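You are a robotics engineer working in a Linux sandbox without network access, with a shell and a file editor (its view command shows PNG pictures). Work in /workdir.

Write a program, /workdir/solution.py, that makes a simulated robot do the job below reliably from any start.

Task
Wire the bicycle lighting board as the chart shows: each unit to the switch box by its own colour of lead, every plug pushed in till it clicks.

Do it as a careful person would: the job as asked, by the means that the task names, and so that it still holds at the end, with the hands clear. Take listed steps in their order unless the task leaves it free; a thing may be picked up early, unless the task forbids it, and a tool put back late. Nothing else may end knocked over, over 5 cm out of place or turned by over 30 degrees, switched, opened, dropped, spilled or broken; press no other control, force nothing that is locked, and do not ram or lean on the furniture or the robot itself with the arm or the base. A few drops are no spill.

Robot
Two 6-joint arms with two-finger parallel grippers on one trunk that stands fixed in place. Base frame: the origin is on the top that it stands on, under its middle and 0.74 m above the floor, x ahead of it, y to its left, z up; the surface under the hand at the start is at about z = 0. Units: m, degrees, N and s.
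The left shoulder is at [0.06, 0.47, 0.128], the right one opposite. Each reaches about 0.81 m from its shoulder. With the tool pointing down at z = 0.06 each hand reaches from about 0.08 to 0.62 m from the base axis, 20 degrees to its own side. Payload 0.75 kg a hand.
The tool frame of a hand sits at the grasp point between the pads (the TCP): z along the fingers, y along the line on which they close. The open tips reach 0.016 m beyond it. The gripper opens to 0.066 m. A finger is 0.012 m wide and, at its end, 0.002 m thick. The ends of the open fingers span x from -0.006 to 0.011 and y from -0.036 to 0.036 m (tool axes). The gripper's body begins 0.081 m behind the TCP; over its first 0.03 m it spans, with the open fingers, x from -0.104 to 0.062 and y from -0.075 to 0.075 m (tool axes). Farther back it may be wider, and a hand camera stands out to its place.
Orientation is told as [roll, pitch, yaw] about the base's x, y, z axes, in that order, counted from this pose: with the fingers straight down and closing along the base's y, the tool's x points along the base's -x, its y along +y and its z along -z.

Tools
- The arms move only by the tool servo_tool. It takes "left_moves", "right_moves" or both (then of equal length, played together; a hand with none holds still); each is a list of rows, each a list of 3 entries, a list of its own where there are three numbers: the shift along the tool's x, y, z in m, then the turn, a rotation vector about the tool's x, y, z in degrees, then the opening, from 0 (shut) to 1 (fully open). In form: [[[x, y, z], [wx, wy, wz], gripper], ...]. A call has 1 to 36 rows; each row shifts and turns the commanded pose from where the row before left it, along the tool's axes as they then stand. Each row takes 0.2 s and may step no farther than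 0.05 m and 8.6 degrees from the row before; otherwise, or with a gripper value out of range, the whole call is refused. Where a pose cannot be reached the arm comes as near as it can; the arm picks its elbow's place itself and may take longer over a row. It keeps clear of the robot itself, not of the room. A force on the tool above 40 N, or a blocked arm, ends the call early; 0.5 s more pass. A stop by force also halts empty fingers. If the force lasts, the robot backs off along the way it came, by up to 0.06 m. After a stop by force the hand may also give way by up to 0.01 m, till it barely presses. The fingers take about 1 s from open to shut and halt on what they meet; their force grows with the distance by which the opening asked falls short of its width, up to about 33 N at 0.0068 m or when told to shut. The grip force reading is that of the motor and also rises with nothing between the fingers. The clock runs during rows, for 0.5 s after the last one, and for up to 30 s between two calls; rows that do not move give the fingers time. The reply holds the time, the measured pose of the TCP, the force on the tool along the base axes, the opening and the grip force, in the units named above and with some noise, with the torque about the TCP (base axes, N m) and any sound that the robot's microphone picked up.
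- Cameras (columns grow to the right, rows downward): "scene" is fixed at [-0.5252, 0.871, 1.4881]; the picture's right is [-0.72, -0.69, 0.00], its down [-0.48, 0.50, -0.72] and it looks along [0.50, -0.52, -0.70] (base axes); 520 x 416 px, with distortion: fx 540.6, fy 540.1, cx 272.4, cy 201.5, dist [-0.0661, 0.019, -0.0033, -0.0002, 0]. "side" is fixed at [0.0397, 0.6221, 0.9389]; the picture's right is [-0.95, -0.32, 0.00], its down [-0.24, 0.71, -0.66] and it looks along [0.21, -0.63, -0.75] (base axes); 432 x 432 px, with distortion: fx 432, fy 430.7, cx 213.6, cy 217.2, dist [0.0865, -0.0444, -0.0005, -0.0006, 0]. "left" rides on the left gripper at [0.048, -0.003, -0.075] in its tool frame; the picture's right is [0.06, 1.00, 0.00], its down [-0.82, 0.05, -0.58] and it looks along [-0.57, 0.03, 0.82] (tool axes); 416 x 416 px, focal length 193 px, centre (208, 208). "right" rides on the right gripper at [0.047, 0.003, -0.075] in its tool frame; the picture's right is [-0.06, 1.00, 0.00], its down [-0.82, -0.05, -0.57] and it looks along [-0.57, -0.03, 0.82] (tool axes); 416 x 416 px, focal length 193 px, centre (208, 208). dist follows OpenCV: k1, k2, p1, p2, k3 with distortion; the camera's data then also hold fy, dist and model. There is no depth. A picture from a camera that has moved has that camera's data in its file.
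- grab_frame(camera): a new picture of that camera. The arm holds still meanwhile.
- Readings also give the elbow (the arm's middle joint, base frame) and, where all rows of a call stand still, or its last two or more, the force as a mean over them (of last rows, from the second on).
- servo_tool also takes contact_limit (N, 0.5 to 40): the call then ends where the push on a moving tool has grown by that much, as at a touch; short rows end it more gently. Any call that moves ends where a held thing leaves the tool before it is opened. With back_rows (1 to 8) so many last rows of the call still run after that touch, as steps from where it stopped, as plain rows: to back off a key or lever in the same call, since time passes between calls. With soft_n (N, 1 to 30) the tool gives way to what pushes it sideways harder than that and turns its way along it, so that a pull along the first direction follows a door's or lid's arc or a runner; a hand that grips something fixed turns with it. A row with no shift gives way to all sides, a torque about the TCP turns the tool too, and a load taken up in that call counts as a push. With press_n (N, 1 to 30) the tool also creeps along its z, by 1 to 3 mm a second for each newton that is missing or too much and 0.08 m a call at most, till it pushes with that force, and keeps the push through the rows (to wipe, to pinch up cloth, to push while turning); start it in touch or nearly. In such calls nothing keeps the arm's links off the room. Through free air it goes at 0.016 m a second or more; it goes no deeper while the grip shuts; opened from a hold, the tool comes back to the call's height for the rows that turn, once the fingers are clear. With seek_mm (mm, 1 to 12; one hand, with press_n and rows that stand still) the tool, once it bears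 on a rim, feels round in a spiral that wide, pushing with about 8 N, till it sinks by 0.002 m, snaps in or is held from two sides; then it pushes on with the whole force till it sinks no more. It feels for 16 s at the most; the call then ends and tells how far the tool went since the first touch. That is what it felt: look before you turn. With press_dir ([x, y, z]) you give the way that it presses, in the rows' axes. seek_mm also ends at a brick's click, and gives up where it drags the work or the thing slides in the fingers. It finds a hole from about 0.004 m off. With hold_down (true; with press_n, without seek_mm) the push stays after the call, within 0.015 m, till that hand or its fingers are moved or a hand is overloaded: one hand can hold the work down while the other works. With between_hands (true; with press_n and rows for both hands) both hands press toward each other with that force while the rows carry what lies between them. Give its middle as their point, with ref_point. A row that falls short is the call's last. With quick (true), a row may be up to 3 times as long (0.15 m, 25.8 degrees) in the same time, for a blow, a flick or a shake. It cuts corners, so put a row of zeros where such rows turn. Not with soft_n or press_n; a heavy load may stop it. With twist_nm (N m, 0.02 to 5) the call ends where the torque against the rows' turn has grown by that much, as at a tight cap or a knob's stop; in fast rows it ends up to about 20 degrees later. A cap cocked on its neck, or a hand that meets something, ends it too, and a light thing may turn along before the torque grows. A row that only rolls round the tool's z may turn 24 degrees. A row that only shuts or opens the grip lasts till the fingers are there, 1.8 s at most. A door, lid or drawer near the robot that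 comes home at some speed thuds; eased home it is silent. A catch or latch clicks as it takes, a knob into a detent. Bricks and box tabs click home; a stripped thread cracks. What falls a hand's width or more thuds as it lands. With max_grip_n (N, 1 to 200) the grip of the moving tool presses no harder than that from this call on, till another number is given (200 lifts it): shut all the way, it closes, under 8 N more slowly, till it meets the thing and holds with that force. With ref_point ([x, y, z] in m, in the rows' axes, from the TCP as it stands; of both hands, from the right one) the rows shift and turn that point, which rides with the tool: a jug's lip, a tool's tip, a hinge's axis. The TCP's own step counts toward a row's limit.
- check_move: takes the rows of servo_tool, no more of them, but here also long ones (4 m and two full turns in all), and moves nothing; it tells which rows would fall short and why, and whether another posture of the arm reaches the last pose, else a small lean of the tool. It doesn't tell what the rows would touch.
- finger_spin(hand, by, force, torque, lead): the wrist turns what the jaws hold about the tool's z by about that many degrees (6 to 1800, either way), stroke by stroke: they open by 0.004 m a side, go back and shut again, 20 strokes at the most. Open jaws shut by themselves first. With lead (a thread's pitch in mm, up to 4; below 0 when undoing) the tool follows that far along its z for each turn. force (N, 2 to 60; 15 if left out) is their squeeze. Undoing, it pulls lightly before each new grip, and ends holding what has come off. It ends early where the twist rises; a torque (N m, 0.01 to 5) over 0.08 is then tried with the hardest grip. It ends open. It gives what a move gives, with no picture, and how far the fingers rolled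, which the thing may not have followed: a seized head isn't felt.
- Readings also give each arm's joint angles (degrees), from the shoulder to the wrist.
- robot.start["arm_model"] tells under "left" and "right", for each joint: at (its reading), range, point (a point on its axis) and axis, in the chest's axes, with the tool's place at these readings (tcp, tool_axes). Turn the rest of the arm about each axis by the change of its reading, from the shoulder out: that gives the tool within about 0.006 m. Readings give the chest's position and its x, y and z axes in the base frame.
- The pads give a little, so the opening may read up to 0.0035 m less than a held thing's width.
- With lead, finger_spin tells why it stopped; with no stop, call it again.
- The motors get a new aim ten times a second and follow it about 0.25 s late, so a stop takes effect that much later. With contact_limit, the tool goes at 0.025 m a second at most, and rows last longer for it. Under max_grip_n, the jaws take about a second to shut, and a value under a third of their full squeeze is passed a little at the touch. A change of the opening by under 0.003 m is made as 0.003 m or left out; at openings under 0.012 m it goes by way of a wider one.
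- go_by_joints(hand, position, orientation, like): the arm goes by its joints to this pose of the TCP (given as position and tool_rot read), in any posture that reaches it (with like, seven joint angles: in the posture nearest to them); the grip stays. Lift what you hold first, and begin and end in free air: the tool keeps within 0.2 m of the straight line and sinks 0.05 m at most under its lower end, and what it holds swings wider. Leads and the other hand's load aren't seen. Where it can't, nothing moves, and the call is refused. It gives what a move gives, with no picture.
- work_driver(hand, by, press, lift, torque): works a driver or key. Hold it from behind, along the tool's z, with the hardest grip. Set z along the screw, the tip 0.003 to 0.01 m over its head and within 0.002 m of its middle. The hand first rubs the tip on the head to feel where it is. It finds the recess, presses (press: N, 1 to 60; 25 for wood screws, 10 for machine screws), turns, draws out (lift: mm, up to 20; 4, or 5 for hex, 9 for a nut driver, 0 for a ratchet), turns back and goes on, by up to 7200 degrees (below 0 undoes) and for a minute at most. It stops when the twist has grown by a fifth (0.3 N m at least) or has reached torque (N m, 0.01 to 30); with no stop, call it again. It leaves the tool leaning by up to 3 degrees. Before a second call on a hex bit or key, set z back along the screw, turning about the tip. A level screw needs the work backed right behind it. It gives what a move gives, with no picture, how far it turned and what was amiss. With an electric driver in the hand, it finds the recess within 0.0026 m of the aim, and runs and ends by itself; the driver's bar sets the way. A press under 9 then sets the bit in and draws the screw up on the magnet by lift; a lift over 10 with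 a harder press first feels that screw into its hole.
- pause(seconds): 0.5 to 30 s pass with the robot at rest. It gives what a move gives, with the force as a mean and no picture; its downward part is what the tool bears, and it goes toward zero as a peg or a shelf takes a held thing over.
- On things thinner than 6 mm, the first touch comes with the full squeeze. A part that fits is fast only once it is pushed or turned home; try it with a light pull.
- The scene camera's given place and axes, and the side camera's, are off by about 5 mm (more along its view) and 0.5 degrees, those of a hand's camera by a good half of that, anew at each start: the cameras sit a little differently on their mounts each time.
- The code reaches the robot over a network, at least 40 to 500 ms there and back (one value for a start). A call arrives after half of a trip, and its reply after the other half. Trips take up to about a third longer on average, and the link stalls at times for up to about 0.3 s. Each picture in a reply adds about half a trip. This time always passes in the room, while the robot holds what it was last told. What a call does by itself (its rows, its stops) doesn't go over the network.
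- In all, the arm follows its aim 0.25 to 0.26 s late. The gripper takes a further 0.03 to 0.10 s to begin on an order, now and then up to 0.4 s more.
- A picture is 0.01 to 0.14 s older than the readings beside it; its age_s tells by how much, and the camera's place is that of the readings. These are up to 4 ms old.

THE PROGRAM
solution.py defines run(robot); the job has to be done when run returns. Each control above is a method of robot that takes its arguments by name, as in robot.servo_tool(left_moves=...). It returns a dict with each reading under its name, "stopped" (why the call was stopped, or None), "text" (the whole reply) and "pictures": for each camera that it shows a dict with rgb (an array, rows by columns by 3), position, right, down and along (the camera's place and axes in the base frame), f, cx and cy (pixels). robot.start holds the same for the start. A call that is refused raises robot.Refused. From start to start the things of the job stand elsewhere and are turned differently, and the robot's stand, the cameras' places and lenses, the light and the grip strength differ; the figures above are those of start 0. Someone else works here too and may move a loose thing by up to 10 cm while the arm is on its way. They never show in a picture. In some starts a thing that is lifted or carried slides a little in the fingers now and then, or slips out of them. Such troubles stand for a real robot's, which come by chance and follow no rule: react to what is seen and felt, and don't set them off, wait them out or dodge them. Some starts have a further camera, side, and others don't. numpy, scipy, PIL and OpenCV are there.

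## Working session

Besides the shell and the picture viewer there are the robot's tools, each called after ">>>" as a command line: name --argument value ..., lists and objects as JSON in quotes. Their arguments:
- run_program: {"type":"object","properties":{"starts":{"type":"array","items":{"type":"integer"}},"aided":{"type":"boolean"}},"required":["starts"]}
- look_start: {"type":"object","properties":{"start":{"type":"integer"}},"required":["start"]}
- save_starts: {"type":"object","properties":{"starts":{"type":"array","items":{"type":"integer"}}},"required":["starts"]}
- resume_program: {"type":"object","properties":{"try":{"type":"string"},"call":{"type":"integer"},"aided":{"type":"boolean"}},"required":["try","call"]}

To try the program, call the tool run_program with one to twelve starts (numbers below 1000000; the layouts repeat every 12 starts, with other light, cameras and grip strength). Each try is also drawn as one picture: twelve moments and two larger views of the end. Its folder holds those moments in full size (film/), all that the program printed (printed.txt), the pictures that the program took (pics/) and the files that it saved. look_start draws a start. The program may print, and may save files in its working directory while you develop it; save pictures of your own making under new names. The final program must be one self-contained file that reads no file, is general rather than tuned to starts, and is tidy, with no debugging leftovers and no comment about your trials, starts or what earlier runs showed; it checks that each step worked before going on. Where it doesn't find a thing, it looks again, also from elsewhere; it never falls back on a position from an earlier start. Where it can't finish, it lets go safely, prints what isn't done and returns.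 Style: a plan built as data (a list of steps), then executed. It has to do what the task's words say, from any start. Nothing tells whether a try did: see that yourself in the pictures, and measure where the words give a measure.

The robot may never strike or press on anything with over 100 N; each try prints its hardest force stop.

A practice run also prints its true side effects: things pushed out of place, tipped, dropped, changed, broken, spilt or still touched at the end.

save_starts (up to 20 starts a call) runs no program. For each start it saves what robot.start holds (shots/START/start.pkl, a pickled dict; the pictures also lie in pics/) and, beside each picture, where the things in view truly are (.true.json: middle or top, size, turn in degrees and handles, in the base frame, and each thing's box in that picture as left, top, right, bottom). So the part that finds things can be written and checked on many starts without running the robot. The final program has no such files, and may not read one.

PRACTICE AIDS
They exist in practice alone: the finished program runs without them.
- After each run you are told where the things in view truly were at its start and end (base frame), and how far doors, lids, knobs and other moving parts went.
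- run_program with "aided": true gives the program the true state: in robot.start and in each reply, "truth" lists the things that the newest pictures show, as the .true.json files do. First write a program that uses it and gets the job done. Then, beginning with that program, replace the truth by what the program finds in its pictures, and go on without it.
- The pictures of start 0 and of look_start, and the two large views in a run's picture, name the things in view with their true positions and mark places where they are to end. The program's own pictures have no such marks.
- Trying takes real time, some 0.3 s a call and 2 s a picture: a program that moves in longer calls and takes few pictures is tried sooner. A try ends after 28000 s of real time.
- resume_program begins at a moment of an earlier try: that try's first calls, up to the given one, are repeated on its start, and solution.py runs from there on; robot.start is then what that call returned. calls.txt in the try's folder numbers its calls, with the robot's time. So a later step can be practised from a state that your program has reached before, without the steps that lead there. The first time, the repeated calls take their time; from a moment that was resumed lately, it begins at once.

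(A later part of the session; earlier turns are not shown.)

```bash
cd /workdir; cat dev/p3_plugs.py dev/p4_ground.py dev/p5_hand.py
```

```text
# Colours relative to the table top beside them, with the range of shading in which each is met.
TINTS = {"black": ((0.37, 0.33, 0.31), 0.2, 1.25), "red": ((1.42, 0.45, 0.38), 0.55, 1.15),
         "yellow": ((1.84, 1.30, 0.37), 0.55, 1.15), "blue": ((0.39, 0.51, 0.79), 0.55, 1.25),
         "white": ((1.95, 1.60, 1.36), 0.72, 1.25), "table": ((1.0, 1.0, 1.0), 0.66, 1.12)}
BARREL_R, BARREL_HALF, PLUG_HALF, CORD_R = 0.006, 0.013, 0.023, 0.002
TIP_ROW = 155


def table_colour(camera, rgb):
    """The colour that the bare table would have at each pixel."""
    rows, columns = np.mgrid[:rgb.shape[0], :rgb.shape[1]]
    pixels = np.stack([columns, rows], -1)[:TIP_ROW:3, ::3].reshape(-1, 2)
    points = camera.on_plane(pixels, 2, 0.0)
    bare = (camera.ray(pixels)[:, 2] < 0) & (abs(points[:, 0] + 0.185) < 0.175) & (abs(points[:, 1] + 0.03) < 0.33)
    pixels = pixels[bare] if bare.sum() > 200 else pixels

    def terms(u, v):
        u, v = u / 208.0 - 1, v / 208.0 - 0.4
        return np.stack([np.ones_like(u), u, v, u * u, u * v, v * v], -1)

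    values, basis = np.log(rgb[pixels[:, 1], pixels[:, 0]] + 1), terms(*pixels.T)
    fitted = np.median(values, 0)
    for tolerance in (0.2, 0.12, 0.08, 0.06):
        weight = 1 / (1 + (np.linalg.norm(values - fitted, axis=1, keepdims=True) / tolerance) ** 2) ** 2
        factors = np.linalg.solve(basis.T @ (basis * weight) + np.diag([0, 1, 1, 3, 3, 3]), basis.T @ (values * weight))
        fitted = basis @ factors
    return np.exp(np.clip(terms(columns, rows) @ factors, fitted.min(0), fitted.max(0))).astype(np.float32)


def colour_maps(camera):
    """For each lead colour and the table, how surely each pixel shows it (0.5 on its outline)."""
    rgb = cv2.GaussianBlur(camera.rgb.astype(np.float32), (0, 0), 0.6)
    ratio, gaps = rgb / table_colour(camera, rgb), []
    for tint, darkest, brightest in TINTS.values():
        tint = np.array(tint, np.float32)
        shade = np.clip(ratio @ tint / (tint @ tint), darkest, brightest)
        gaps.append(np.linalg.norm(ratio - shade[..., None] * tint, axis=-1) + 0.01)
    rivals = [np.min(gaps[:k] + gaps[k + 1:], 0) for k in range(len(gaps))]
    return {name: rival / (rival + gap) for name, gap, rival in zip(TINTS, gaps, rivals)}


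def axis_of(poses):
    """Unit vectors toward the pin; a plug's pose is the barrel's middle (x, y, z), its yaw and its rise."""
    yaw, rise = poses[..., 3], poses[..., 4]
    return np.stack([np.cos(yaw) * np.cos(rise), np.sin(yaw) * np.cos(rise), np.sin(rise)], -1)


def outline_samples():
    """Rows of: place along the plug, across it and up its rim, the outward way along and across, and weight."""
    rows = []
    for side in (-1, 1):
        rows += [(s, side * BARREL_R, 0, 0, side, 1.0) for s in np.linspace(-0.011, 0.011, 6)]
        rows += [(s, side * r, 0, 0, side, 0.7) for s, r in ((-0.0175, 0.0034), (-0.0205, 0.0029))]
        rows += [(BARREL_HALF, side * w, np.sqrt(BARREL_R ** 2 - w ** 2), 1, 0, 1.6) for w in (0.0012, 0.003, 0.0043)]
        rows.append((-BARREL_HALF, side * 0.005, -0.0033, -1, 0.5 * side, 1.0))
    return np.array(rows)


OUTLINE = outline_samples()
REAR_OUTLINE = OUTLINE[OUTLINE[:, 0] < 0]
REAR_OUTLINE[REAR_OUTLINE[:, 3] < 0, 5] = 2.5


def plug_fit(camera, sure, poses, samples=OUTLINE):
    """How well plugs at these poses fill their outlines in a colour map and stay within them; 1 is perfect."""
    centre, axis = poses[:, None, :3], axis_of(poses)[:, None]
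    along, across, up, out_along, out_across, weight = samples.T[:, :, None]
    view = centre + along * axis - camera.position
    distance = np.linalg.norm(view, axis=-1, keepdims=True)
    side = np.cross(axis, view / distance)
    sine = np.maximum(np.linalg.norm(side, axis=-1, keepdims=True), 0.2)
    side /= sine
    rim = np.cross(axis, side) * np.sign((view * axis).sum(-1, keepdims=True))
    edge = centre + along * axis + across * side + up * rim
    outward = (out_along * axis / sine + out_across * side) * np.clip(distance / camera.focal, 0.0006, 0.0014)
    inside = np.mean([camera.sample(sure, edge - k * outward) for k in (0.5, 1.2, 2.0)], 0)
    outside = np.mean([camera.sample(sure, edge + k * outward) for k in (0.5, 1.2, 2.0)], 0)
    return (inside - outside) @ weight[:, 0] / weight.sum()


def climb(score, start, spread, rounds=7, count=150):
    """Maximises a batched score by sampling ever closer round the best guesses."""
    random, best, spread = np.random.default_rng(0), np.array(start, float), np.array(spread, float)
    for _ in range(rounds):
        tries = best + random.normal(size=(count, len(best))) * spread
        tries[0] = best
        elite = tries[np.argsort(-score(tries))[:count // 10]]
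        best, spread = elite.mean(0), 0.25 * spread + 0.9 * elite.std(0)
    return best, float(score(best[None])[0])


def lying_plugs(camera, sure, least=0.35):
    """Poses and scores of the plugs of one colour that lie on the table in front of the board."""
    cell = 0.002
    x, y = np.meshgrid(np.arange(-0.40, -0.004, cell), np.arange(-0.42, 0.40, cell), indexing="ij")
    points = np.stack([x, y, np.full_like(x, BARREL_R)], -1)
    shown = camera.sees(points, 4) & (camera.project(points)[..., 1] < TIP_ROW)
    blobs = cv2.GaussianBlur((camera.sample(sure, points) > 0.5) * shown.astype(np.float32), (0, 0), 0.004 / cell)
    found = []
    for _ in range(8):
        at = np.unravel_index(blobs.argmax(), blobs.shape)
        if blobs[at] < 0.55:
            break
        blobs[np.hypot(x - x[at], y - y[at]) < 0.018] = 0
        starts = np.array([[*(points[at] + s * heading(yaw)), yaw, 0] for yaw in np.radians(np.arange(0, 360, 10))
                           for s in (-0.006, -0.003, 0, 0.003, 0.006)])
        first = starts[plug_fit(camera, sure, starts).argmax()]
        pose, score = max((climb(lambda p: plug_fit(camera, sure, p), first + [0, 0, 0, flip, 0], [0.002, 0.002, 0, 0.1, 0])
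                           for flip in (0, np.pi)), key=lambda fit: fit[1])
        ends = pose[:3] + np.outer([-PLUG_HALF, PLUG_HALF - 0.005], axis_of(pose))
        if score > least and camera.sees(ends).all() and all(np.linalg.norm(pose[:2] - other[:2]) > 0.009 for other, _ in found):
            pose[3] = wrap(pose[3])
            found.append((pose, score))
    return found


COLOURS = [name for name in TINTS if name != "table"]


def socket_point(name):
    return np.array([0, SOCKETS[name], SOCKET_Z])


def in_plug_frame(plug, along, across):
    """A grid of points on the table round a lying plug."""
    along, across = np.meshgrid(np.arange(*along, 0.001), np.arange(*across, 0.001), indexing="ij")
    return np.r_[plug[:2], CORD_R] + along[..., None] * heading(plug[3]) + across[..., None] * heading(plug[3] + np.pi / 2)


class Ground:
    """What was last seen on the table in front of the board: the colour of each cell and the loose plugs."""

    CELL, CORNER, SHAPE = 0.001, np.array([-0.40, -0.40]), (394, 695)

    def __init__(self):
        x, y = np.indices(self.SHAPE) * self.CELL + self.CORNER[:, None, None]
        self.points = np.stack([x, y, np.full_like(x, CORD_R)], -1)
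        self.shade = np.zeros(self.SHAPE + (len(COLOURS),), np.float32)
        self.plugs = {colour: [] for colour in COLOURS}
        self.usable = np.pad(np.ones(np.subtract(self.SHAPE, 2), bool), 1)

    def leave_out(self, centre, radius):
        self.usable &= np.linalg.norm(self.points[..., :2] - centre[:2], axis=-1) > radius

    def cells(self, points):
        index = np.round((np.asarray(points)[..., :2] - self.CORNER) / self.CELL).astype(int)
        return tuple(np.moveaxis(np.clip(index, 0, np.array(self.SHAPE) - 1), -1, 0))

    def update(self, camera, fixed):
        """Takes in a picture from above; fixed tells the colour of the plug in each filled socket."""
        maps = colour_maps(camera)
        shown = in_view(camera, self.points, 2) & self.usable
        for k, colour in enumerate(COLOURS):
            self.shade[shown, k] = camera.sample(maps[colour], self.points)[shown]
            found = [plug for plug in loose_plugs(camera, maps[colour], colour, fixed)
                     if self.usable[self.cells(plug)] and in_view(camera, plug[:3], 10)]
            kept = [plug for plug in self.plugs[colour] if not in_view(camera, plug[:3], 22)
                    and all(np.linalg.norm(plug[:2] - new[:2]) > 0.012 for new in found)]
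            self.plugs[colour] = found + kept

    def taken(self, but=None):
        return (self.shade[..., [k for k, colour in enumerate(COLOURS) if colour != but]] > 0.5).any(-1)

    def clutter(self, plug, along, across):
        """The area (in square millimetres) that leads cover in a box beside a plug."""
        return int(self.taken()[self.cells(in_plug_frame(plug, along, across))].sum())

    def room(self, but=None):
        """How far each cell is from the nearest lead or from the robot's feet."""
        free = (self.usable & ~self.taken(but)).astype(np.uint8)
        return cv2.distanceTransform(free, cv2.DIST_L2, 5) * self.CELL

    def pieces(self, colour, least):
        """Labels of the connected stretches of one colour that cover at least so many cells."""
        _, labels, stats, _ = cv2.connectedComponentsWithStats((self.shade[..., COLOURS.index(colour)] > 0.49).astype(np.uint8))
        return labels * (stats[labels, cv2.CC_STAT_AREA] >= least)

    def crossings(self):
        """Where one lead hides a stretch of another, as (upper colour, lower colour, point)."""
        solid, found = {colour: self.pieces(colour, 300) > 0 for colour in COLOURS}, []
        for lower in COLOURS:
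            labels = self.pieces(lower, 50)
            for one, other in combinations([np.argwhere(labels == n) for n in np.unique(labels)[1:]], 2):
                gaps, nearest = cKDTree(one).query(other)
                line = np.linspace(one[nearest[gaps.argmin()]], other[gaps.argmin()], 15).round().astype(int)
                found += [(upper, lower, self.CORNER + line[7] * self.CELL) for upper in COLOURS
                          if upper != lower and gaps.min() < 50 and solid[upper][tuple(line.T)].mean() > 0.35]
        return found


def in_view(camera, points, margin):
    """Whether points show in the part of the picture that the fingers leave free."""
    return camera.sees(points, margin) & (camera.project(points)[..., 1] < TIP_ROW - margin)


def loose_plugs(camera, sure, colour, fixed, least=0.42):
    """The lying plugs of one colour in a picture, without those that sit in sockets."""
    seated = [camera.project(socket_point(name) - [BARREL_HALF, 0, 0]) for name in fixed if fixed[name] == colour]
    return [plug for plug, _ in lying_plugs(camera, sure, least)
            if all(np.linalg.norm(camera.project(plug[:3]) - pixel) > 12 for pixel in seated)]


def seat_gap(camera, sure, name):
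    """How far the plug in a socket stands off the face, and how well a plug fits the picture there."""
    gaps, sides = (grid.ravel() for grid in np.meshgrid(np.arange(-0.004, 0.0111, 0.0005), np.arange(-0.003, 0.0031, 0.0005)))
    poses = np.c_[socket_point(name) + np.outer(-BARREL_HALF - gaps, AHEAD) + np.outer(sides, [0, 1, 0]), np.zeros((len(gaps), 2))]
    scores = plug_fit(camera, sure, poses, REAR_OUTLINE)
    return gaps[scores.argmax()], scores.max()


TRAVEL_Z, PICK_OPENING = 0.085, 0.021


class Trouble(Exception):
    """A step did not work out."""


def is_clear(position, rot, opening, margin=0.006):
    """Whether the gripper keeps off the board and what stands on and behind it."""
    tips = [(x, side * (opening / 2 + 0.003), 0.016, 0.002) for x in (-0.006, 0.006) for side in (-1, 1)]
    body = [(x, y, z, margin) for x in (-0.035, 0.015, 0.062) for y in np.linspace(-0.075, 0.075, 5) for z in (-0.072, -0.11)]
    block = [(x, y, -0.103, margin) for x in (-0.104, -0.07) for y in np.linspace(-0.06, 0.06, 5)]
    hull = np.array(tips + body + block)
    points = (position + hull[:, :3] @ rot.T)[:, None]
    gaps = np.linalg.norm(np.maximum(np.maximum(OBSTACLES[:, 0] - points, points - OBSTACLES[:, 1]), 0), axis=-1)
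    return (gaps > hull[:, 3:]).all()


class Hand:
    """One arm with its camera, moved in the board frame."""

    def __init__(self, robot, name):
        self.robot, self.name = robot, name
        self.chain = Chain(robot.start, name)
        self.opening, self.lead, self.slack = OPEN, np.zeros(6), np.zeros(6)
        self.heard = set()
        self.take(robot.start)
        self.calibration = Calibration(self.chain, Camera.of(robot.start["pictures"][name]).within(*self.chain.forward(self.q)))

    def take(self, reply):
        self.width, self.force = reply[self.name + "_grip_width"], np.array(reply[self.name + "_wrist_force"])
        sounds = " ".join(line for line in reply["text"].splitlines() if line.startswith("heard"))
        self.heard |= {sound for sound in ("snap", "click", "pop") if sound in sounds}
        rot = Rotation.from_euler("xyz", reply[self.name + "_tool_rot"], degrees=True).as_matrix() @ DOWN
        rough = np.radians(reply[self.name + "_joint angles"])[JOINTS]
        exact = self.chain.inverse(np.array(reply[self.name + "_position"]), rot, rough)
        self.q = rough if exact is None else exact

    def pose(self):
        return self.calibration.tool(self.q)

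    def band(self, q):
        """How far the motors' aim may lead each joint before friction lets it follow."""
        reach = np.linalg.norm((self.chain.forward(q)[0] - self.chain.points[1])[:2])
        return np.radians([0.1, 1.4 * max(reach, 0.28), 0.24, 0.12, 0.2, 0.08])

    def joints_for(self, position, rot, near=None):
        q = self.calibration.joints(position, rot, self.q if near is None else near)
        usable = q is not None and (q > self.chain.limits[:, 0]).all() and (q < self.chain.limits[:, 1]).all()
        return q if usable else None

    def azimuth(self, position):
        ahead = self.calibration.to_base(position, DOWN)[0] - self.chain.points[0]
        return np.arctan2(ahead[1], ahead[0])

    def wrist_yaw(self, position, yaw):
        """The same yaw counted within the half turn that the wrist has to either side."""
        return self.azimuth(position) + wrap(yaw - self.azimuth(position))

    def reaches(self, position, rot):
        """Whether the arm takes this pose with ease."""
        near = np.radians([0, 15, 90, 0, 60, 0])
        near[0] = self.azimuth(position)
        near[5] = wrap(near[0] - angles_of(rot)[0])
        q = self.joints_for(position, rot, near)
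        return q is not None and ELBOW[0] < np.degrees(q[2]) < ELBOW[1] and np.degrees(q[4]) > 8 and abs(np.degrees(q[5])) < 168

    def send(self, rows):
        reply = self.robot.servo_tool(**{self.name + "_moves": rows})
        self.take(reply)
        return reply["stopped"]

    def grip(self, opening):
        self.opening = opening
        self.send([[[0, 0, 0], [0, 0, 0], opening / OPEN]])

    def give(self, q, force):
        """How far the joints bend when the finger tips bear this force."""
        position, rot, axes, points = self.chain.links(q)
        return np.cross(axes, position + rot @ GRIP - points) @ force / STIFFNESS

    def rows_through(self, aims):
        poses = [self.chain.forward(aims[0])]
        for start, end in zip(aims, aims[1:]):
            position, rot = self.chain.forward(end)
            count = 1 + int(max(np.linalg.norm(position - poses[-1][0]) / 0.042,
                                np.linalg.norm(turn_of(poses[-1][1].T @ rot)) / np.radians(7.5)))
            poses += [self.chain.forward(start + (end - start) * (k + 1) / count) for k in range(count)]
        return [[(r0.T @ (p1 - p0)).tolist(), np.degrees(turn_of(r0.T @ r1)).tolist(), self.opening / OPEN]
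                for (p0, r0), (p1, r1) in zip(poses, poses[1:])]

    def move(self, *path, opening=None, pace=0.03, push=None, wait=0):
        """Goes straight through the poses of path and there presses with the force push; returns why it stopped, if it did."""
        self.opening = self.opening if opening is None else opening
        (position, rot), q, slack = self.pose(), self.q, self.slack
        aims = [q + self.lead]
        for end, end_rot in path:
            spin = turn_of(rot.T @ end_rot)
            count = int(max(1, np.ceil(np.linalg.norm(end - position) / pace), np.ceil(np.linalg.norm(spin) / np.radians(5.5))))
            for share in np.arange(1, count + 1) / count:
                goal = self.joints_for(position + share * (end - position), rot @ turn(share * spin), q)
                if goal is None:
                    raise Trouble(f"a pose is beyond the {self.name} arm's reach")
                q, slack = goal, np.clip(slack + GAIN * (goal - q), -self.band(goal), self.band(goal))
                aims.append(q + slack + (0 if push is None else self.give(q, push)))
            position, rot = end, end_rot
        rows = self.rows_through(aims + aims[-1:] * wait)
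        for first in range(0, len(rows), 36):
            stopped = self.send(rows[first:first + 36])
            if stopped:
                self.lead = self.slack = np.zeros(6)
                return stopped
        self.lead, self.slack = aims[-1] - self.q, slack
        if push is None:
            self.lead = self.slack = np.clip(self.lead, -self.band(self.q), self.band(self.q))
        return None

    def go(self, *path, **options):
        """A move through free air, which has to arrive."""
        stopped = self.move(*path, **options)
        if stopped or np.linalg.norm(self.pose()[0] - path[-1][0]) > 0.025:
            raise Trouble(stopped or "the hand fell short of its goal")

    def travel(self, position, rot, height=TRAVEL_Z, **options):
        """Goes up to height, across, and down to the given pose, swinging wide of the board if need be."""
        here, now = self.pose()
        start, end = np.r_[here, angles_of(now)], np.r_[position, angles_of(rot)]
        start[3] = self.q[0] - self.q[5] + wrap(start[3] - self.q[0] + self.q[5])
        end[3] = self.wrist_yaw(position, end[3])
        for back in (0, -0.12, -0.16):
            above = [np.r_[min(pose[0], back), pose[1], max(pose[2], height), pose[3:]] for pose in (start, end)]
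            stops, path = [start, *above, end], []
            for one, other in zip(stops, stops[1:]):
                count = int(np.ceil(max(np.linalg.norm(other[:3] - one[:3]) / 0.028, abs(other[3:] - one[3:]).max() / 0.085)))
                path += [(pose[:3], attitude(*pose[3:])) for pose in np.linspace(one, other, count + 1)[1:]]
            if all(is_clear(*pose, PICK_OPENING, 0.002) for pose in path):
                break
        self.go(*path, wait=2, **options)

    def lower(self, position, rot):
        """Sinks to the given pose in ever smaller steps, stopping where the fingers meet the table."""
        self.go((position + 0.008 * UP, rot), pace=0.012, wait=1)
        resting = self.force[2]
        for height in (0.005, 0.003, 0.0015, 0.0):
            if self.move((position + height * UP, rot), wait=1) or self.force[2] > resting + 6:
                break

    def picture(self):
        """A new picture with its camera in the board frame; the camera's place is also the freshest reading of the arm."""
        camera, mounted = Camera.of(self.robot.grab_frame(camera=self.name)["pictures"][self.name]), self.calibration.mounted
        rot = camera.rot @ mounted.rot.T
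        q = self.chain.inverse(camera.position - rot @ mounted.position, rot, self.q)
        if q is not None:
            self.q, self.lead = q, self.lead + self.q - q
        return self.calibration.camera(self.q, camera.rgb)

    def learn(self, camera):
        """Refines the calibration by what a picture shows of the board; returns the picture with its camera refined."""
        calibration = self.calibration
        rough = len(calibration.shots) < 4
        marks = board_marks(camera, 0.014 if rough else 0.005, not rough)
        if len(marks) >= 4:
            calibration.shots.append((self.q, marks))
            miss = calibration.fit([8, 3, 1, 0.5] if len(calibration.shots) < 8 else [0.5])
            log('look', len(marks), round(miss, 2), np.degrees(calibration.values[1:6]).round(2), (calibration.values[6:9] * 1e3).round(1), calibration.values[12:15].round(4), np.degrees(calibration.values[15:]).round(2))
        return calibration.camera(self.q, camera.rgb)

    def look(self):
        return self.learn(self.picture())
```

```bash
cd /workdir; cat dev/p6_job.py; cat dev/devlog.py dev/e0.py dev/build.sh
```

```text
TILTS, ROLLS = np.radians([20, 27, 35, 42]), np.radians([0, 10, -10, 20, -20, 30, -30])
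PIN_LENGTH, CORD_LENGTH = 0.010, 0.37
PARK_X, VIEW_HEIGHT = -0.24, 0.27
VIEWS = [(-0.095, -0.2), (-0.095, 0.1), (-0.2, 0.1), (-0.305, 0.12), (-0.305, -0.07), (-0.2, -0.18)]
PUSHES = (1, 3, 5, 7, 9, 11, 13, 15, 17, 19, 22, 25, 28)
AIM_SHIFTS = np.array([[0, 0, 0], [0, 0, -0.0025], [0, 0, 0.0025]])
WIRING = {"black": ("DYNAMO", "DYN"), "red": ("BATTERY", "BATT"), "yellow": ("HEADLAMP", "HEAD"),
          "blue": ("TAIL LAMP", "TAIL"), "white": ("HORN UNIT", "HORN")}


def pose_of(x, y, z, yaw=0, tilt=0, roll=0):
    return np.array([x, y, z], float), attitude(*np.radians([yaw, tilt, roll]))


def grip_pose(plug, tilt, roll, behind=0.004):
    """The tool's pose with the finger tips round a level plug, so far behind its barrel's middle."""
    rot = attitude(plug[3], tilt, roll)
    below = BARREL_R - 0.0008 - 0.006 * (np.sin(tilt) + abs(np.sin(roll)))
    return plug[:3] - behind * heading(plug[3]) - (0.016 - below / np.cos(tilt) / np.cos(roll)) * rot[:, 2], rot


def hover_pose(position, rot):
    return position - 0.05 * rot[:, 2] + 0.022 * heading(angles_of(rot)[0]), rot


def loop_covers(sockets, plug):
    """Whether a lead between two sockets would come to lie on or round this plug."""
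    low, high = sorted(SOCKETS[name] for name in sockets)
    radius = (high - low) / 2
    straight = 2 * PLUG_HALF - PIN_LENGTH + (CORD_LENGTH - np.pi * radius) / 2
    return any(np.hypot(min(x + straight, 0), y - low - radius) < radius + margin
               for (x, y, _), margin in ((plug[:3], 0.03), (plug[:3] + PLUG_HALF * axis_of(plug), 0.015)))


def in_the_way(colour, sockets, plugs, pins):
    """The loose plugs, as (colour, plug) and uppermost first, that must go before this lead can be wired."""
    movers, visited = [], {colour}

    def uncover(lower):
        for upper in [upper for upper, under in pins if under == lower and upper not in visited]:
            visited.add(upper)
            uncover(upper)
            movers.extend((upper, plug) for plug in plugs[upper] if plug[0] > PARK_X + 0.025)

    uncover(colour)
    for other in plugs:
        covered = [(other, plug) for plug in plugs[other] if loop_covers(sockets, plug)]
        if covered and other not in visited:
            visited.add(other)
            uncover(other)
            movers += covered
    return movers


def effort(order, wiring, plugs, pins):
    """How much setting aside it takes to wire the leads in this order."""
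    plugs, total = dict(plugs), 0.0
    for colour in order:
        for other, plug in in_the_way(colour, wiring[colour], plugs, pins):
            parked = np.array([PARK_X, max(plug[1], -0.15), BARREL_R, 0, 0])
            total += 0.15 + abs(plug[0] - parked[0]) + 4 * abs(plug[1] - parked[1])
            plugs[other] = [parked if each is plug else each for each in plugs[other]]
            pins = [pin for pin in pins if pin[0] != other]
        plugs[colour], pins = [], [pin for pin in pins if colour not in pin]
    return total


class Hold:
    """How a plug sits in the fingers: its barrel's middle and its pin's tip in the tool frame, and the tilt at which it is level."""

    def __init__(self, colour, plug, position, rot):
        axis = rot.T @ heading(plug[3])
        self.colour, self.tilt = colour, np.arctan2(axis[2], -axis[0])
        self.centre = rot.T @ (plug[:3] - position) * [1, 0, 1]
        self.level = attitude(0, self.tilt)
        self.tip = self.centre + PLUG_HALF * self.level[0]


class Job:
    def __init__(self, robot):
        self.hand, self.ground = Hand(robot, "right"), Ground()
        self.wiring, self.filled, self.home, self.tried = WIRING, {}, set(), {}
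        self.hold, self.count, self.finger_y = None, Counter(), []

    def find_board(self):
        hand = self.hand
        hand.move(pose_of(0.30, -0.18, 0.2, 0, 25), wait=2)
        score, origin, yaw = search_face(hand.picture())
        log('face', score, origin, yaw)
        hand.calibration.place_board(origin, yaw)
        hand.look()
        for view in [(-0.12, -0.03, 0.13, 0, 25), (-0.12, -0.2, 0.11, 20, 20, 10), (-0.12, -0.06, 0.06, 0, 35), (-0.12, 0.09, 0.09, -15, 15, 12),
                     (-0.10, 0.02, 0.06, 20, 15, -10), (-0.07, -0.02, 0.045, 0, 15), (-0.11, -0.24, 0.06, -20, 12, -10)]:
            hand.move(pose_of(*view), wait=2)
            hand.look()
        for foot, radius in ((hand.chain.points[0], 0.125), (np.zeros(3), 0.055)):
            self.ground.leave_out(hand.calibration.to_board(foot, DOWN)[0], radius)

    def easy_roll(self, place, rolls=ROLLS):
        """The first roll at which the pose that place gives for it is within reach and clear of the board."""
        return next((roll for roll in rolls if is_clear(*place(roll), PICK_OPENING) and self.hand.reaches(*place(roll))), None)

    def look_down(self, x, y):
        """Looks at the table from above x, y, or from as near there as the arm gets, and notes what lies on it."""
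        for share in np.linspace(0, 1, 11):
            eye = (1 - share) * np.array([x, y, VIEW_HEIGHT]) + share * np.array([-0.18, -0.03, VIEW_HEIGHT])

            def place(roll):
                rot = attitude(0, np.radians(5), roll)
                return eye - rot @ self.hand.calibration.mounted.position, rot

            roll = self.easy_roll(place, ROLLS[:5])
            if roll is not None:
                self.hand.travel(*place(roll), opening=OPEN)
                break
        camera = self.hand.look()
        self.ground.update(camera, self.filled)
        note('down', cam=camera.__dict__, filled=dict(self.filled))
        return camera

    def survey(self):
        for view in VIEWS:
            self.look_down(*view)
        log('SURVEY', {c: [(*(p[:2] * 1e3).round().astype(int).tolist(), round(np.degrees(p[3]))) for p in v] for c, v in self.ground.plugs.items() if v}, self.pins())
        note('survey')

    def free_sockets(self, colour):
        return [name for name in self.wiring[colour] if name not in self.filled]

    def loose(self):
        return {colour: plugs if self.free_sockets(colour) else [] for colour, plugs in self.ground.plugs.items()}

    def pins(self):
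        """Pairs of leads (upper, lower) where the upper lies across the lower near one of its plugs."""
        plugs = self.loose()
        return sorted({(upper, lower) for upper, lower, point in self.ground.crossings()
                       if any(np.linalg.norm(plug[:2] - point) < 0.11 for plug in plugs[lower])})

    def sight(self, colour, plug):
        """Looks down on a plug and returns where it lies now."""
        self.look_down(plug[0] - 0.03, plug[1])
        near = [each for each in self.ground.plugs[colour] if np.linalg.norm(each[:2] - plug[:2]) < 0.05]
        if not near:
            raise Trouble(f"a {colour} plug is no longer where it was")
        return min(near, key=lambda each: np.linalg.norm(each[:2] - plug[:2]))

    def is_crowded(self, plug):
        """Whether a cord passes where the fingers have to go."""
        sides = [self.ground.clutter(plug, (-0.016, 0.014), across) for across in ((0.009, 0.015), (-0.014, -0.008))]
        log('crowd', sides)
        return max(sides) > 18

    def is_backward(self, plug):
        """Whether the wrist could not turn this plug to the board by the short way."""
        return wrap(plug[3]) < self.hand.azimuth(plug[:3]) - np.radians(150)

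    def grasp_for(self, plug):
        for tilt in TILTS:
            for roll in ROLLS[:5]:
                poses = grip_pose(plug, tilt, roll), hover_pose(*grip_pose(plug, tilt, roll))
                if all(is_clear(*pose, PICK_OPENING) and self.hand.reaches(*pose) for pose in poses):
                    return poses[0]
        raise Trouble("a plug lies where the fingers cannot get at it")

    def way_in(self, plug, position, rot):
        """Where beside a crowded plug the fingers come down, so as to push cords off rather than straddle them."""
        side = heading(plug[3] + np.pi / 2)
        offsets = [offset for offset in (0.025, -0.025, 0.035, -0.035) if is_clear(position + offset * side, rot, PICK_OPENING)
                   and self.hand.reaches(position + offset * side, rot)]
        return side * min(offsets, default=0, key=lambda offset: self.ground.clutter(plug, (-0.03, 0.008), (offset - 0.014, offset + 0.014)))

    def pick(self, colour, plug, reverse=False):
        """Grips a lying plug, if need be from its pin's side, and lifts it a little."""
        hand, flip, crowded = self.hand, np.array([0, 0, 0, np.pi * reverse, 0]), self.is_crowded(plug)
        hand.travel(*hover_pose(*self.grasp_for(plug + flip)), opening=0.04)
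        camera = hand.look()
        sure = colour_maps(camera)[colour]
        seen, score = climb(lambda poses: plug_fit(camera, sure, poses), plug, [0.003, 0.003, 0, 0.08, 0])
        log('hover', colour, (plug[:2] * 1e3).round(), round(np.degrees(plug[3])), ((seen - plug)[:2] * 1e3).round(1), round(np.degrees(seen[3] - plug[3])), round(score, 2))
        note('hover', cam=camera.__dict__, plug=plug, seen=seen, colour=colour)
        if score < 0.25:
            raise Trouble(f"a {colour} plug is no longer where it was")
        plug = seen + flip
        position, rot = self.grasp_for(plug)
        position = position - rot[:, 1] * (np.median(self.finger_y) if self.finger_y else 0)
        aside = self.way_in(plug, position, rot) if crowded else np.zeros(3)
        hand.go((position + aside + 0.045 * UP, rot), (position + aside + 0.014 * UP, rot), opening=PICK_OPENING, pace=0.015, wait=1)
        hand.go((position + 0.014 * UP, rot), pace=0.008, wait=1)
        hand.lower(position, rot)
        log('down', ((hand.pose()[0] - position) * 1e3).round(1), hand.force, 'aside', (aside * 1e3).round(), np.degrees(angles_of(rot)).round())
        note('around', cam=hand.picture().__dict__)
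        hand.grip(0.0)
        position, rot = hand.pose()
        self.hold = Hold(colour, plug, position, rot)
        log('grip', hand.width, (self.hold.centre * 1e3).round(1), np.degrees(self.hold.tilt).round(1))
        self.ground.plugs[colour] = [each for each in self.ground.plugs[colour] if np.linalg.norm(each[:2] - plug[:2]) > 0.012]
        hand.go((position + 0.02 * UP, rot), pace=0.01, wait=1)
        if hand.width < 0.006:
            raise Trouble(f"the fingers missed a {colour} plug")

    def free_spot(self, colour, near, yaw, nearest_x, but=None):
        """A place close to near, behind nearest_x, with room for a plug and the fingers."""
        points, room = self.ground.points[5::10, 5::10], self.ground.room(but)[5::10, 5::10]
        for twin in self.ground.plugs[colour]:
            room = np.minimum(room, np.linalg.norm(points - twin[:3], axis=-1) - 0.02)
        cost = np.linalg.norm(points[..., :2] - near[:2], axis=-1) + 6 * np.maximum(0.028 - room, 0)
        for name in set(self.wiring[colour]) & set(self.filled):
            cost += 6 * np.maximum(np.linalg.norm(points - socket_point(name), axis=-1) - 0.3, 0)
        allowed = (points[..., 0] < nearest_x + 0.005) & (points[..., 0] > -0.29) & (points[..., 1] < 0.25) & (points[..., 1] > -0.33)
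        for point in points[allowed][np.argsort(cost[allowed])[:300]]:
            spot = np.r_[point[:2], BARREL_R, yaw, 0]
            roll = self.easy_roll(lambda roll: grip_pose(spot, self.hold.tilt, roll), ROLLS[:3])
            if roll is not None:
                return spot, roll
        raise Trouble("there is no place to lay a plug down")

    def put_down(self, near, yaw, nearest_x=-0.08, but=None):
        """Lays the held plug on a free spot and lets go of it; returns the spot."""
        hand, hold = self.hand, self.hold
        spot, roll = self.free_spot(hold.colour, near, yaw, nearest_x, but)
        rot = attitude(yaw, hold.tilt, roll)
        position = spot[:3] + 0.003 * UP - rot @ hold.centre
        log('put down', hold.colour, (spot[:2] * 1e3).round(), round(np.degrees(yaw)))
        hand.travel(position + 0.025 * UP, rot, height=max(0.055, hand.pose()[0][2]))
        hand.lower(position, rot)
        self.let_go()
        self.ground.plugs[hold.colour].append(spot)
        return spot

    def let_go(self):
        hand, self.hold = self.hand, None
        hand.grip(max(PICK_OPENING, hand.opening))
        position, rot = hand.pose()
        hand.move((position - 0.04 * rot[:, 2], rot), pace=0.012)

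    def shift(self, colour, plug, nearest_x=-0.08, but=None):
        """Moves a plug to a free spot and turns it some way toward the board."""
        reverse = self.is_backward(plug)
        self.pick(colour, plug, reverse)
        yaw = wrap(plug[3])
        yaw -= np.clip(yaw, *np.radians([-90, 90] if reverse else [-30, 30]))
        return self.put_down(plug, yaw + np.pi * reverse, nearest_x, but)

    def clear_way(self, colour):
        """Moves the plugs of other leads back that this lead would cover or drag along."""
        for _ in range(3):
            movers = in_the_way(colour, self.wiring[colour], self.loose(), self.pins())
            movers = [(other, plug) for other, plug in movers if self.count["aside", other] < 6]
            if not movers:
                return
            for other, plug in movers:
                self.count["aside", other] += 1
                self.shift(other, self.sight(other, plug), PARK_X, other)
            self.survey()

    def measure(self):
        """Looks at the held plug; returns how far it sits ahead of and beside its expected place, and its rise."""
        camera, hold = self.hand.picture(), self.hold
        position, rot = self.hand.pose()
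        sure, local = colour_maps(camera)[hold.colour], camera.within(position, rot @ hold.level.T)
        start = np.r_[hold.level @ hold.centre, 0, 0]
        fit, score = climb(lambda poses: plug_fit(local, sure, poses), start, [0.002, 0.0015, 0, 0, 0.05], rounds=9)
        note('held', cam=camera.__dict__, pose=(position, rot), hold=dict(hold.__dict__))
        log('in hand', ((fit - start)[:2] * 1e3).round(1), np.degrees(fit[4]).round(1), round(score, 2), self.hand.width)
        if not 0.009 < self.hand.width < 0.0118 or score < 0.12 or abs(fit[0] - start[0]) > 0.008 or abs(fit[4]) > np.radians(14):
            raise Trouble(f"the {hold.colour} plug does not sit well in the fingers")
        return fit[0] - start[0], fit[1]

    def push(self, place, miss, ahead):
        """Presses the held plug into its socket ever harder till it clicks; returns how deep its pin went."""
        hand, lift = self.hand, 0.0
        hand.heard -= {"snap", "click"}
        trace = []
        for force in PUSHES:
            lift = np.clip(lift - 600 * miss()[2], -5, 5)
            stopped = hand.move(place(miss()[0] + 0.001), push=np.array([force, 0, lift]), wait=3)
            depth = miss()[0] + ahead
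            trace.append(f"{force}:{(miss() * 1e3).round(1)}{np.round(hand.force).astype(int)}")
            if stopped or hand.heard & {"snap", "click"} or (force >= 15 and depth < 0.002):
                break
        log('PUSH', bool(hand.heard & {'snap'}), round(depth * 1e3, 1), ' '.join(trace))
        position, rot = hand.pose()
        hand.move((position - 0.001 * AHEAD, rot), push=np.zeros(3), wait=1)
        return PIN_LENGTH if hand.heard & {"snap", "click"} else min(depth, 0.8 * PIN_LENGTH)

    def aim(self, name, shift=np.zeros(3)):
        """Functions for the tool's pose with the pin at a depth in a socket, and for the pin's place from its mouth."""
        hold, socket = self.hold, socket_point(name) + shift

        def place(depth, roll):
            rot = attitude(0, hold.tilt, roll)
            return socket + depth * AHEAD - rot @ hold.tip, rot

        def miss():
            position, rot = self.hand.pose()
            return position + rot @ hold.tip - socket

        roll = self.easy_roll(lambda roll: place(PIN_LENGTH, roll))
        if roll is None:
            raise Trouble(f"the {name} socket is out of reach")
        return lambda depth: place(depth, roll), miss

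    def insert(self, name):
        """Carries the held plug to a socket and pushes it in."""
        hand, hold = self.hand, self.hold
        for shift in AIM_SHIFTS:
            place, miss = self.aim(name, shift)
            position, rot = place(-0.09)
            hand.travel(position + 0.025 * UP, rot)
            if "pop" in hand.heard:
                raise Trouble("a plug was pulled out")
            ahead, hold.tip[1] = self.measure()
            self.finger_y.append(hold.tip[1])
            hand.go(place(-0.03 - ahead), place(-0.016 - ahead), pace=0.012, wait=1)
            for depth in (-0.010, -0.006, -0.003):
                hand.go(place(depth - ahead), pace=0.003, wait=1)
            log('approach', name, (miss() * 1e3).round(1))
            depth = self.push(place, miss, ahead)
            if depth > 0.003:
                self.filled[name] = self.tried[name] = hold.colour
                self.let_go()
                return depth == PIN_LENGTH
            hand.go(place(-0.02), pace=0.006)
        raise Trouble(f"the pin did not find the {name} socket")

    def next_pair(self, colour):
        """The plug and socket to join next, chosen so that the cord is drawn away from the lead's other plug."""
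        sockets = sorted(self.free_sockets(colour), key=SOCKETS.get)
        for view in VIEWS:
            if len(self.ground.plugs[colour]) < len(sockets):
                self.look_down(*view)
        plugs = sorted(self.ground.plugs[colour], key=lambda plug: plug[1])
        if not plugs:
            raise Trouble(f"no loose {colour} plug is in sight")
        side = -1 if SOCKETS[sockets[-1]] - plugs[0][1] > plugs[-1][1] - SOCKETS[sockets[0]] else 0
        return plugs[side], sockets[side]

    def plug_in(self, colour):
        plug, name = self.next_pair(colour)
        log('PLUG', colour, name)
        plug = self.sight(colour, plug)
        while self.count["shift", name] < 2 and (self.is_crowded(plug) or self.is_backward(plug)):
            self.count["shift", name] += 1
            plug = self.sight(colour, self.shift(colour, plug))
        self.pick(colour, plug)
        self.measure()
        clicked = self.insert(name)
        self.ground.plugs[colour] = []
        if clicked:
            self.home.add(name)
        if not clicked or "pop" in self.hand.heard:
            self.check()

    def press(self, name, gap):
        """Pushes a plug that stands off the face home, with the fingers behind its barrel."""
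        hand, plug = self.hand, np.r_[socket_point(name) - (BARREL_HALF + gap) * AHEAD, 0, 0]
        self.hold = Hold(self.filled[name], plug, *grip_pose(plug, TILTS[0], 0, 0.021))
        self.hold.tip[1] = np.median(self.finger_y)
        place, miss = self.aim(name)
        self.hold, (position, rot) = None, place(PIN_LENGTH - gap)
        hand.travel(position - 0.04 * rot[:, 2], rot, opening=PICK_OPENING)
        for back in (0.015, 0.005, 0.0):
            hand.go((position - back * rot[:, 2], rot), pace=0.008, wait=1)
        note('around', cam=hand.picture().__dict__)
        hand.grip(0.0)
        log('PRESS', name, gap, hand.width)
        if self.push(place, miss, 0) == PIN_LENGTH:
            self.home.add(name)
        self.let_go()

    def inspect(self, names):
        """Looks at the plugs in these sockets; returns the gap and the fit of each."""
        seats = {}
        for name in sorted(names, key=SOCKETS.get):
            if name not in seats:
                y = min(SOCKETS[name] + 0.07, max(SOCKETS[other] for other in names))
                camera = self.look_down(-0.06, y)
                maps = colour_maps(camera)
                seats.update({other: seat_gap(camera, maps[self.tried[other]], other) for other in names if abs(SOCKETS[other] - y) < 0.08})
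        log('SEATS', {n: (round(g * 1e3, 1), round(float(s), 2)) for n, (g, s) in seats.items()})
        return seats

    def check(self):
        """Makes sure that every plug put in so far is still there and right home."""
        self.hand.heard.discard("pop")
        missing = []
        for name, (gap, score) in self.inspect(self.tried).items():
            if score < 0.18:
                missing += [name] if self.filled.pop(name, None) else []
                self.home.discard(name)
                continue
            self.filled[name] = self.tried[name]
            while gap > (0.003 if name in self.home else 0.002) and self.count["press", name] < 3:
                self.count["press", name] += 1
                self.home.discard(name)
                self.press(name, gap)
                gap, score = self.inspect([name])[name]
            if gap <= 0.002:
                self.home.add(name)
        if missing:
            raise Trouble("no plug is in " + ", ".join(missing))

    def recover(self):
        """Frees the hand after a step that went wrong."""
        hand = self.hand
        try:
            if self.hold and hand.width > 0.006:
                position, rot = hand.pose()
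                self.put_down(position, angles_of(rot)[0], -0.12)
                return
        except Trouble as trouble:
            log('TROUBLE in recovery', trouble)
        self.let_go()

    def park(self):
        self.hand.travel(*pose_of(-0.15, -0.2, 0.3), opening=OPEN)

    def plan(self):
        """The steps that are left, as (action, arguments)."""
        self.survey()
        plugs, pins = self.loose(), self.pins()
        begun = [colour for colour in self.wiring if len(self.free_sockets(colour)) == 1]
        others = [colour for colour in self.wiring if len(self.free_sockets(colour)) == 2]
        order = min((begun + list(rest) for rest in permutations(others)), key=lambda order: effort(order, self.wiring, plugs, pins))
        log('ORDER', order)
        steps = []
        for colour in order:
            steps += [(self.clear_way, colour)] + [(self.plug_in, colour)] * len(self.free_sockets(colour))
            steps += [(self.survey,)] if colour != order[-1] else []
        return steps + [(self.check,)]


def run(robot):
    job = Job(robot)
    job.find_board()
    for _ in range(20):
        try:
            if "pop" in job.hand.heard:
                job.check()
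            for action, *arguments in job.plan():
                action(*arguments)
            break
        except Trouble as trouble:
            log('TROUBLE', trouble)
            job.recover()
    job.park()
    left = [name for name in SOCKETS if name not in job.home]
    if left:
        print("Not plugged in:", ", ".join(left))


import pickle, time
np.set_printoptions(precision=3, suppress=True, linewidth=200)
LOGF = []
CALLS = []
NOTES = []
def log(*a):
    LOGF.append(f"[{len(CALLS)}] " + ' '.join(str(x) for x in a))
def note(kind, **k):
    NOTES.append((len(CALLS), kind, k))
class Spy:
    def __init__(s, r): s.r = r; s.start = r.start; s.Refused = r.Refused
    def __getattr__(s, n):
        def f(**k):
            r = getattr(s.r, n)(**k); CALLS.append((n, k, r))
            t = r.get('text', '')
            extra = [l for l in t.split('\n') if l and not l.startswith(('time_s', 'left', 'right', 'chest', 'stops so far'))]
            if n != 'grab_frame' and extra: log('  TEXT', ' | '.join(extra)[:400])
            return r
        return f
def spied(body):
    def run(robot):
        try:
            body(Spy(robot))
        finally:
            open('log.txt', 'w').write('\n'.join(LOGF) + '\n')
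            pickle.dump((robot.start, CALLS, NOTES), open('log.pkl', 'wb'))
    return run

#!/bin/bash
# usage: build.sh experiment.py
cd /workdir
cat dev/p[0-9]*_*.py dev/devlog.py $1 > solution.py
echo "run = spied(run)" >> solution.py
python3 -c "import ast;ast.parse(open('solution.py').read())"
```

```bash
cd /workdir; cat dev/brief.py dev/pics.py dev/calls.py; ls runs | tail -30; python3 dev/brief.py runs/014_start18 | cut -c1-260 | head -150
```

```text
# usage: brief.py run [from to] : compact log
import sys,re
run=sys.argv[1]; lo,hi=(int(sys.argv[2]),int(sys.argv[3])) if len(sys.argv)>3 else (0,99999)
full=len(sys.argv)>4
out=[]
for l in open(f'/workdir/runs/{run}/log.txt'):
    m=re.match(r'\[(\d+)\] +(.*)',l)
    if not m: continue
    k,t=int(m[1]),m[2].replace('np.float64','')
    if not lo<=k<=hi or t.startswith(('look','face')) or t=='TEXT heard: snap': continue
    if t.startswith('PUSH') and not full:
        tr=re.findall(r'(\d+):(\[[^\]]*\])(\[[^\]]*\])',t); t=t.split(' 1:')[0]+' '+' '.join(f'{a}:{b}' for a,b,c in tr[-2:])
    if t.startswith('SURVEY') and not full: t='SURVEY '+t[t.rindex('}')+1:]
    if not full and t.startswith(('down','approach','hover','grip')): continue
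    t=re.sub(r'\s+',' ',t).replace('[ ','[')
    if t.startswith(('PLUG','TROUBLE','ORDER','SEATS','PRESS','put down')) or full: out.append(f'\n{k} {t[:400 if full else 330]}')
    else: out.append(' | '+t[:110])
print(''.join(out))
# usage: pics.py run cols scale crop(x0,y0,x1,y1 or -) call numbers...
import sys,pickle,cv2,numpy as np
st,C,N=pickle.load(open(f'/workdir/runs/{sys.argv[1]}/log.pkl','rb'))
cols=int(sys.argv[2]); sc=float(sys.argv[3]); ims=[]
for a in sys.argv[5:]:
    if '-' in a: lo,hi=map(int,a.split('-')); ks=[k for k in range(lo,min(hi,len(C))+1) if C[k-1][0]=='grab_frame']
    else: ks=[int(a)]
    for k in ks:
        im=list(C[k-1][2]['pictures'].values())[0]['rgb'][...,::-1]
        if sys.argv[4]!='-':
            x0,y0,x1,y1=map(int,sys.argv[4].split(',')); im=im[y0:y1,x0:x1]
        im=cv2.resize(np.ascontiguousarray(im),None,fx=sc,fy=sc,interpolation=cv2.INTER_CUBIC); cv2.putText(im,str(k),(3,14),0,0.5,(0,255,255),1); ims.append(im)
h,w=ims[0].shape[:2]; ims=[cv2.resize(i,(w,h)) for i in ims]
while len(ims)%cols: ims.append(np.zeros_like(ims[0]))
cv2.imwrite('/workdir/dev/a.png',np.vstack([np.hstack(ims[i:i+cols]) for i in range(0,len(ims),cols)]))
import sys,pickle,numpy as np
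st,C,N=pickle.load(open(f'/workdir/runs/{sys.argv[1]}/log.pkl','rb'))
for k in range(int(sys.argv[2]),int(sys.argv[3])+1):
    n,a,r=C[k-1]
    if n=='grab_frame': print(k,'pic'); continue
    rows=a.get('right_moves',[])
    print(k,len(rows),(np.sum([x[0] for x in rows],0)*1e3).round(1),r['time_s'],r['right_position'],r['right_tool_rot'],'F',r['right_wrist_force'],r['right_grip_width'],np.round(r['right_joint angles']).astype(int),str(r['stopped'])[:40])
004_start1
004_start2
004_start7
005_start1
007_start2
007_start7
008_start1
009_start1
010_start1
011_start1
011_start4
011_start6
012_start0
012_start1
012_start10
012_start11
012_start2
012_start3
012_start4
012_start5
012_start6
012_start7
012_start8
012_start9
013_start13
013_start14
013_start18
014_start12
014_start14
014_start18Traceback (most recent call last):
  File "/workdir/dev/brief.py", line 6, in <module>
    for l in open(f'/workdir/runs/{run}/log.txt'):
             ~~~~^^^^^^^^^^^^^^^^^^^^^^^^^^^^^^^^
FileNotFoundError: [Errno 2] No such file or directory: '/workdir/runs/runs/014_start18/log.txt'
```

```bash
cd /workdir; python3 dev/brief.py 014_start18 | cut -c1-420
```

```text
 | SURVEY []
29 ORDER ['black', 'red', 'yellow', 'blue', 'white'] | crowd [0, 0]
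43 put down blue [-235. 185.] 0 | SURVEY []
63 PLUG black DYNAMO | crowd [0, 0] | crowd [0, 0] | in hand [-0.2 1.2] -3.2 0.37 0.0105 | in hand [0.3 1.1] -3.9 0.29 0.0105 | PUSH True 9.6 17:[5. 1.1 -0. ] 19:[9.3 0.6 2.5]
101 PLUG black DYN | crowd [0, 0] | crowd [0, 0] | in hand [1.2 0.9] -1.5 0.38 0.0105 | in hand [1.3 1.1] -2.3 0.18 0.0105 | PUSH True 8.7 17:[3.2 0.9 0.1] 19:[7.4 0.4 0.9] | SURVEY []
147 PLUG red BATTERY | crowd [0, 0] | crowd [0, 0] | in hand [-2.2 1.1] 0.6 0.29 0.0105 | in hand [-1.7 1.1] -0.2 0.26 0.0105 | PUSH True 7.5 15:[4.6 1. -0.6] 17:[9.2 0.4 0.8]
186 PLUG red BATT | crowd [58, 0] | crowd [58, 0]
200 put down red [-75. -145.] -43 | crowd [0, 0] | crowd [0, 0] | in hand [1.9 1.2] -7.4 0.39 0.0105 | in hand [3.1 1.3] -4.8 0.35 0.0101 | PUSH False 11.6 25:[6.4 1. 1.1] 28:[8.4 1.4 1.9]
249 SEATS {'DYN': ((-0.5), 0.77), 'BATTERY': ((1.0), 0.55), 'BATT': ((6.0), 0.67), 'DYNAMO': ((-0.5), 0.71)}
255 PRESS BATT 0.006 0.0 | PUSH False 39.8 25:[39.8 -5.9 -1.8] 28:[39.8 -5.6 -1.8]
273 SEATS {'BATT': ((11.0), 0.42)}
279 PRESS BATT 0.011 0.0 | TEXT stopped in row 3 (right hand): the force on the tool passed its limit at 41 N (the readings are from afte | PUSH False 39.9 25:[39.9 -4.1 -1.2] 28:[39.9 -4.8 -1. ]
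297 SEATS {'BATT': ((11.0), 0.37)}
303 PRESS BATT 0.011 0.0 | TEXT stopped in row 4 (right hand): the force on the tool passed its limit at 40 N (the readings are from afte | PUSH False 39.8 25:[39.6 -5.8 -1.4] 28:[39.8 -6.7 -0.6]
321 SEATS {'BATT': ((11.0), 0.39)} | SURVEY [] | crowd [0, 0]
347 put down white [-235. -35.] 0 | crowd [0, 0]
369 put down white [-235. 15.] 0 | SURVEY []
389 PLUG yellow HEAD | crowd [0, 160] | crowd [0, 160]
403 put down yellow [-75. -75.] 0 | crowd [0, 0] | crowd [0, 0] | in hand [-0.4 1.3] 0.5 0.43 0.0105 | in hand [-0.8 1.4] -0.3 0.43 0.0105 | PUSH True 9.1 15:[6. 0.9 -0.1] 17:[9.9 0.6 0.8]
446 PLUG yellow HEADLAMP | crowd [0, 0] | crowd [0, 0] | in hand [0.3 1.2] -2.0 0.42 0.0105 | in hand [0.4 1.3] 0.8 0.33 0.0105 | PUSH True 8.9 15:[4.5 0.3 0.2] 17:[8.4 0.1 1.7] | SURVEY []
491 PLUG blue TAIL LAMP | crowd [0, 0] | crowd [0, 0] | in hand [1.1 1.2] -1.4 0.43 0.0105 | in hand [1.2 1.3] -3.0 0.39 0.0105 | PUSH True 9.2 11:[4. -0. -0.7] 13:[8. -0. 1.6]
528 PLUG blue TAIL | crowd [0, 0] | crowd [0, 0] | in hand [-1.4 1.4] -3.7 0.42 0.0105 | in hand [-1.5 1.4] -3.6 0.43 0.0105 | PUSH True 7.7 11:[5.8 0.7 -0.2] 13:[9.2 0.5 0.1] | SURVEY []
571 PLUG white HORN UNIT | crowd [0, 0] | crowd [0, 0] | in hand [-0.1 1.3] -0.1 0.43 0.0105 | in hand [-0.4 1.3] -1.2 0.34 0.0105 | PUSH True 10.2 11:[8.8 -0.3 0.2] 13:[10.6 -0.3 0.4]
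608 PLUG white HORN | crowd [0, 0] | crowd [0, 0] | in hand [-0.9 1.2] -1.6 0.37 0.0105 | in hand [-1.3 1.3] -1.0 0.42 0.0105 | PUSH True 8.0 13:[6.3 0.5 0.1] 15:[9.3 0.5 0.3]
646 SEATS {'HEADLAMP': ((0.5), 0.61), 'TAIL LAMP': ((0.0), 0.66), 'HORN UNIT': ((-0.5), 0.79), 'DYN': ((-0.5), 0.74), 'BATT': ((-4.0), -0.02), 'HEAD': ((0.5), 0.58), 'TAIL': ((1.0), 0.66), 'HORN': ((1.5), 0.78), 'DYNAMO': ((0.0), 0.72), 'BATTERY': ((0.0), 0.57)}
646 TROUBLE no plug is in BATT | SURVEY []
660 ORDER ['red']
660 PLUG red BATT | crowd [0, 0] | crowd [0, 0] | in hand [-0.2 1.3] 1.0 0.41 0.0105 | in hand [-0. 1.3] -0.8 0.42 0.0105 | PUSH True 9.7 17:[5.5 1. -0.2] 19:[9.7 0.2 2. ]
698 SEATS {'HEADLAMP': ((0.0), 0.63), 'TAIL LAMP': ((-0.5), 0.67), 'HORN UNIT': ((-1.0), 0.8), 'DYN': ((-0.5), 0.74), 'BATT': ((0.0), 0.58), 'HEAD': ((0.5), 0.59), 'TAIL': ((1.0), 0.64), 'HORN': ((1.0), 0.78), 'DYNAMO': ((0.0), 0.71), 'BATTERY': ((1.0), 0.55)}
```

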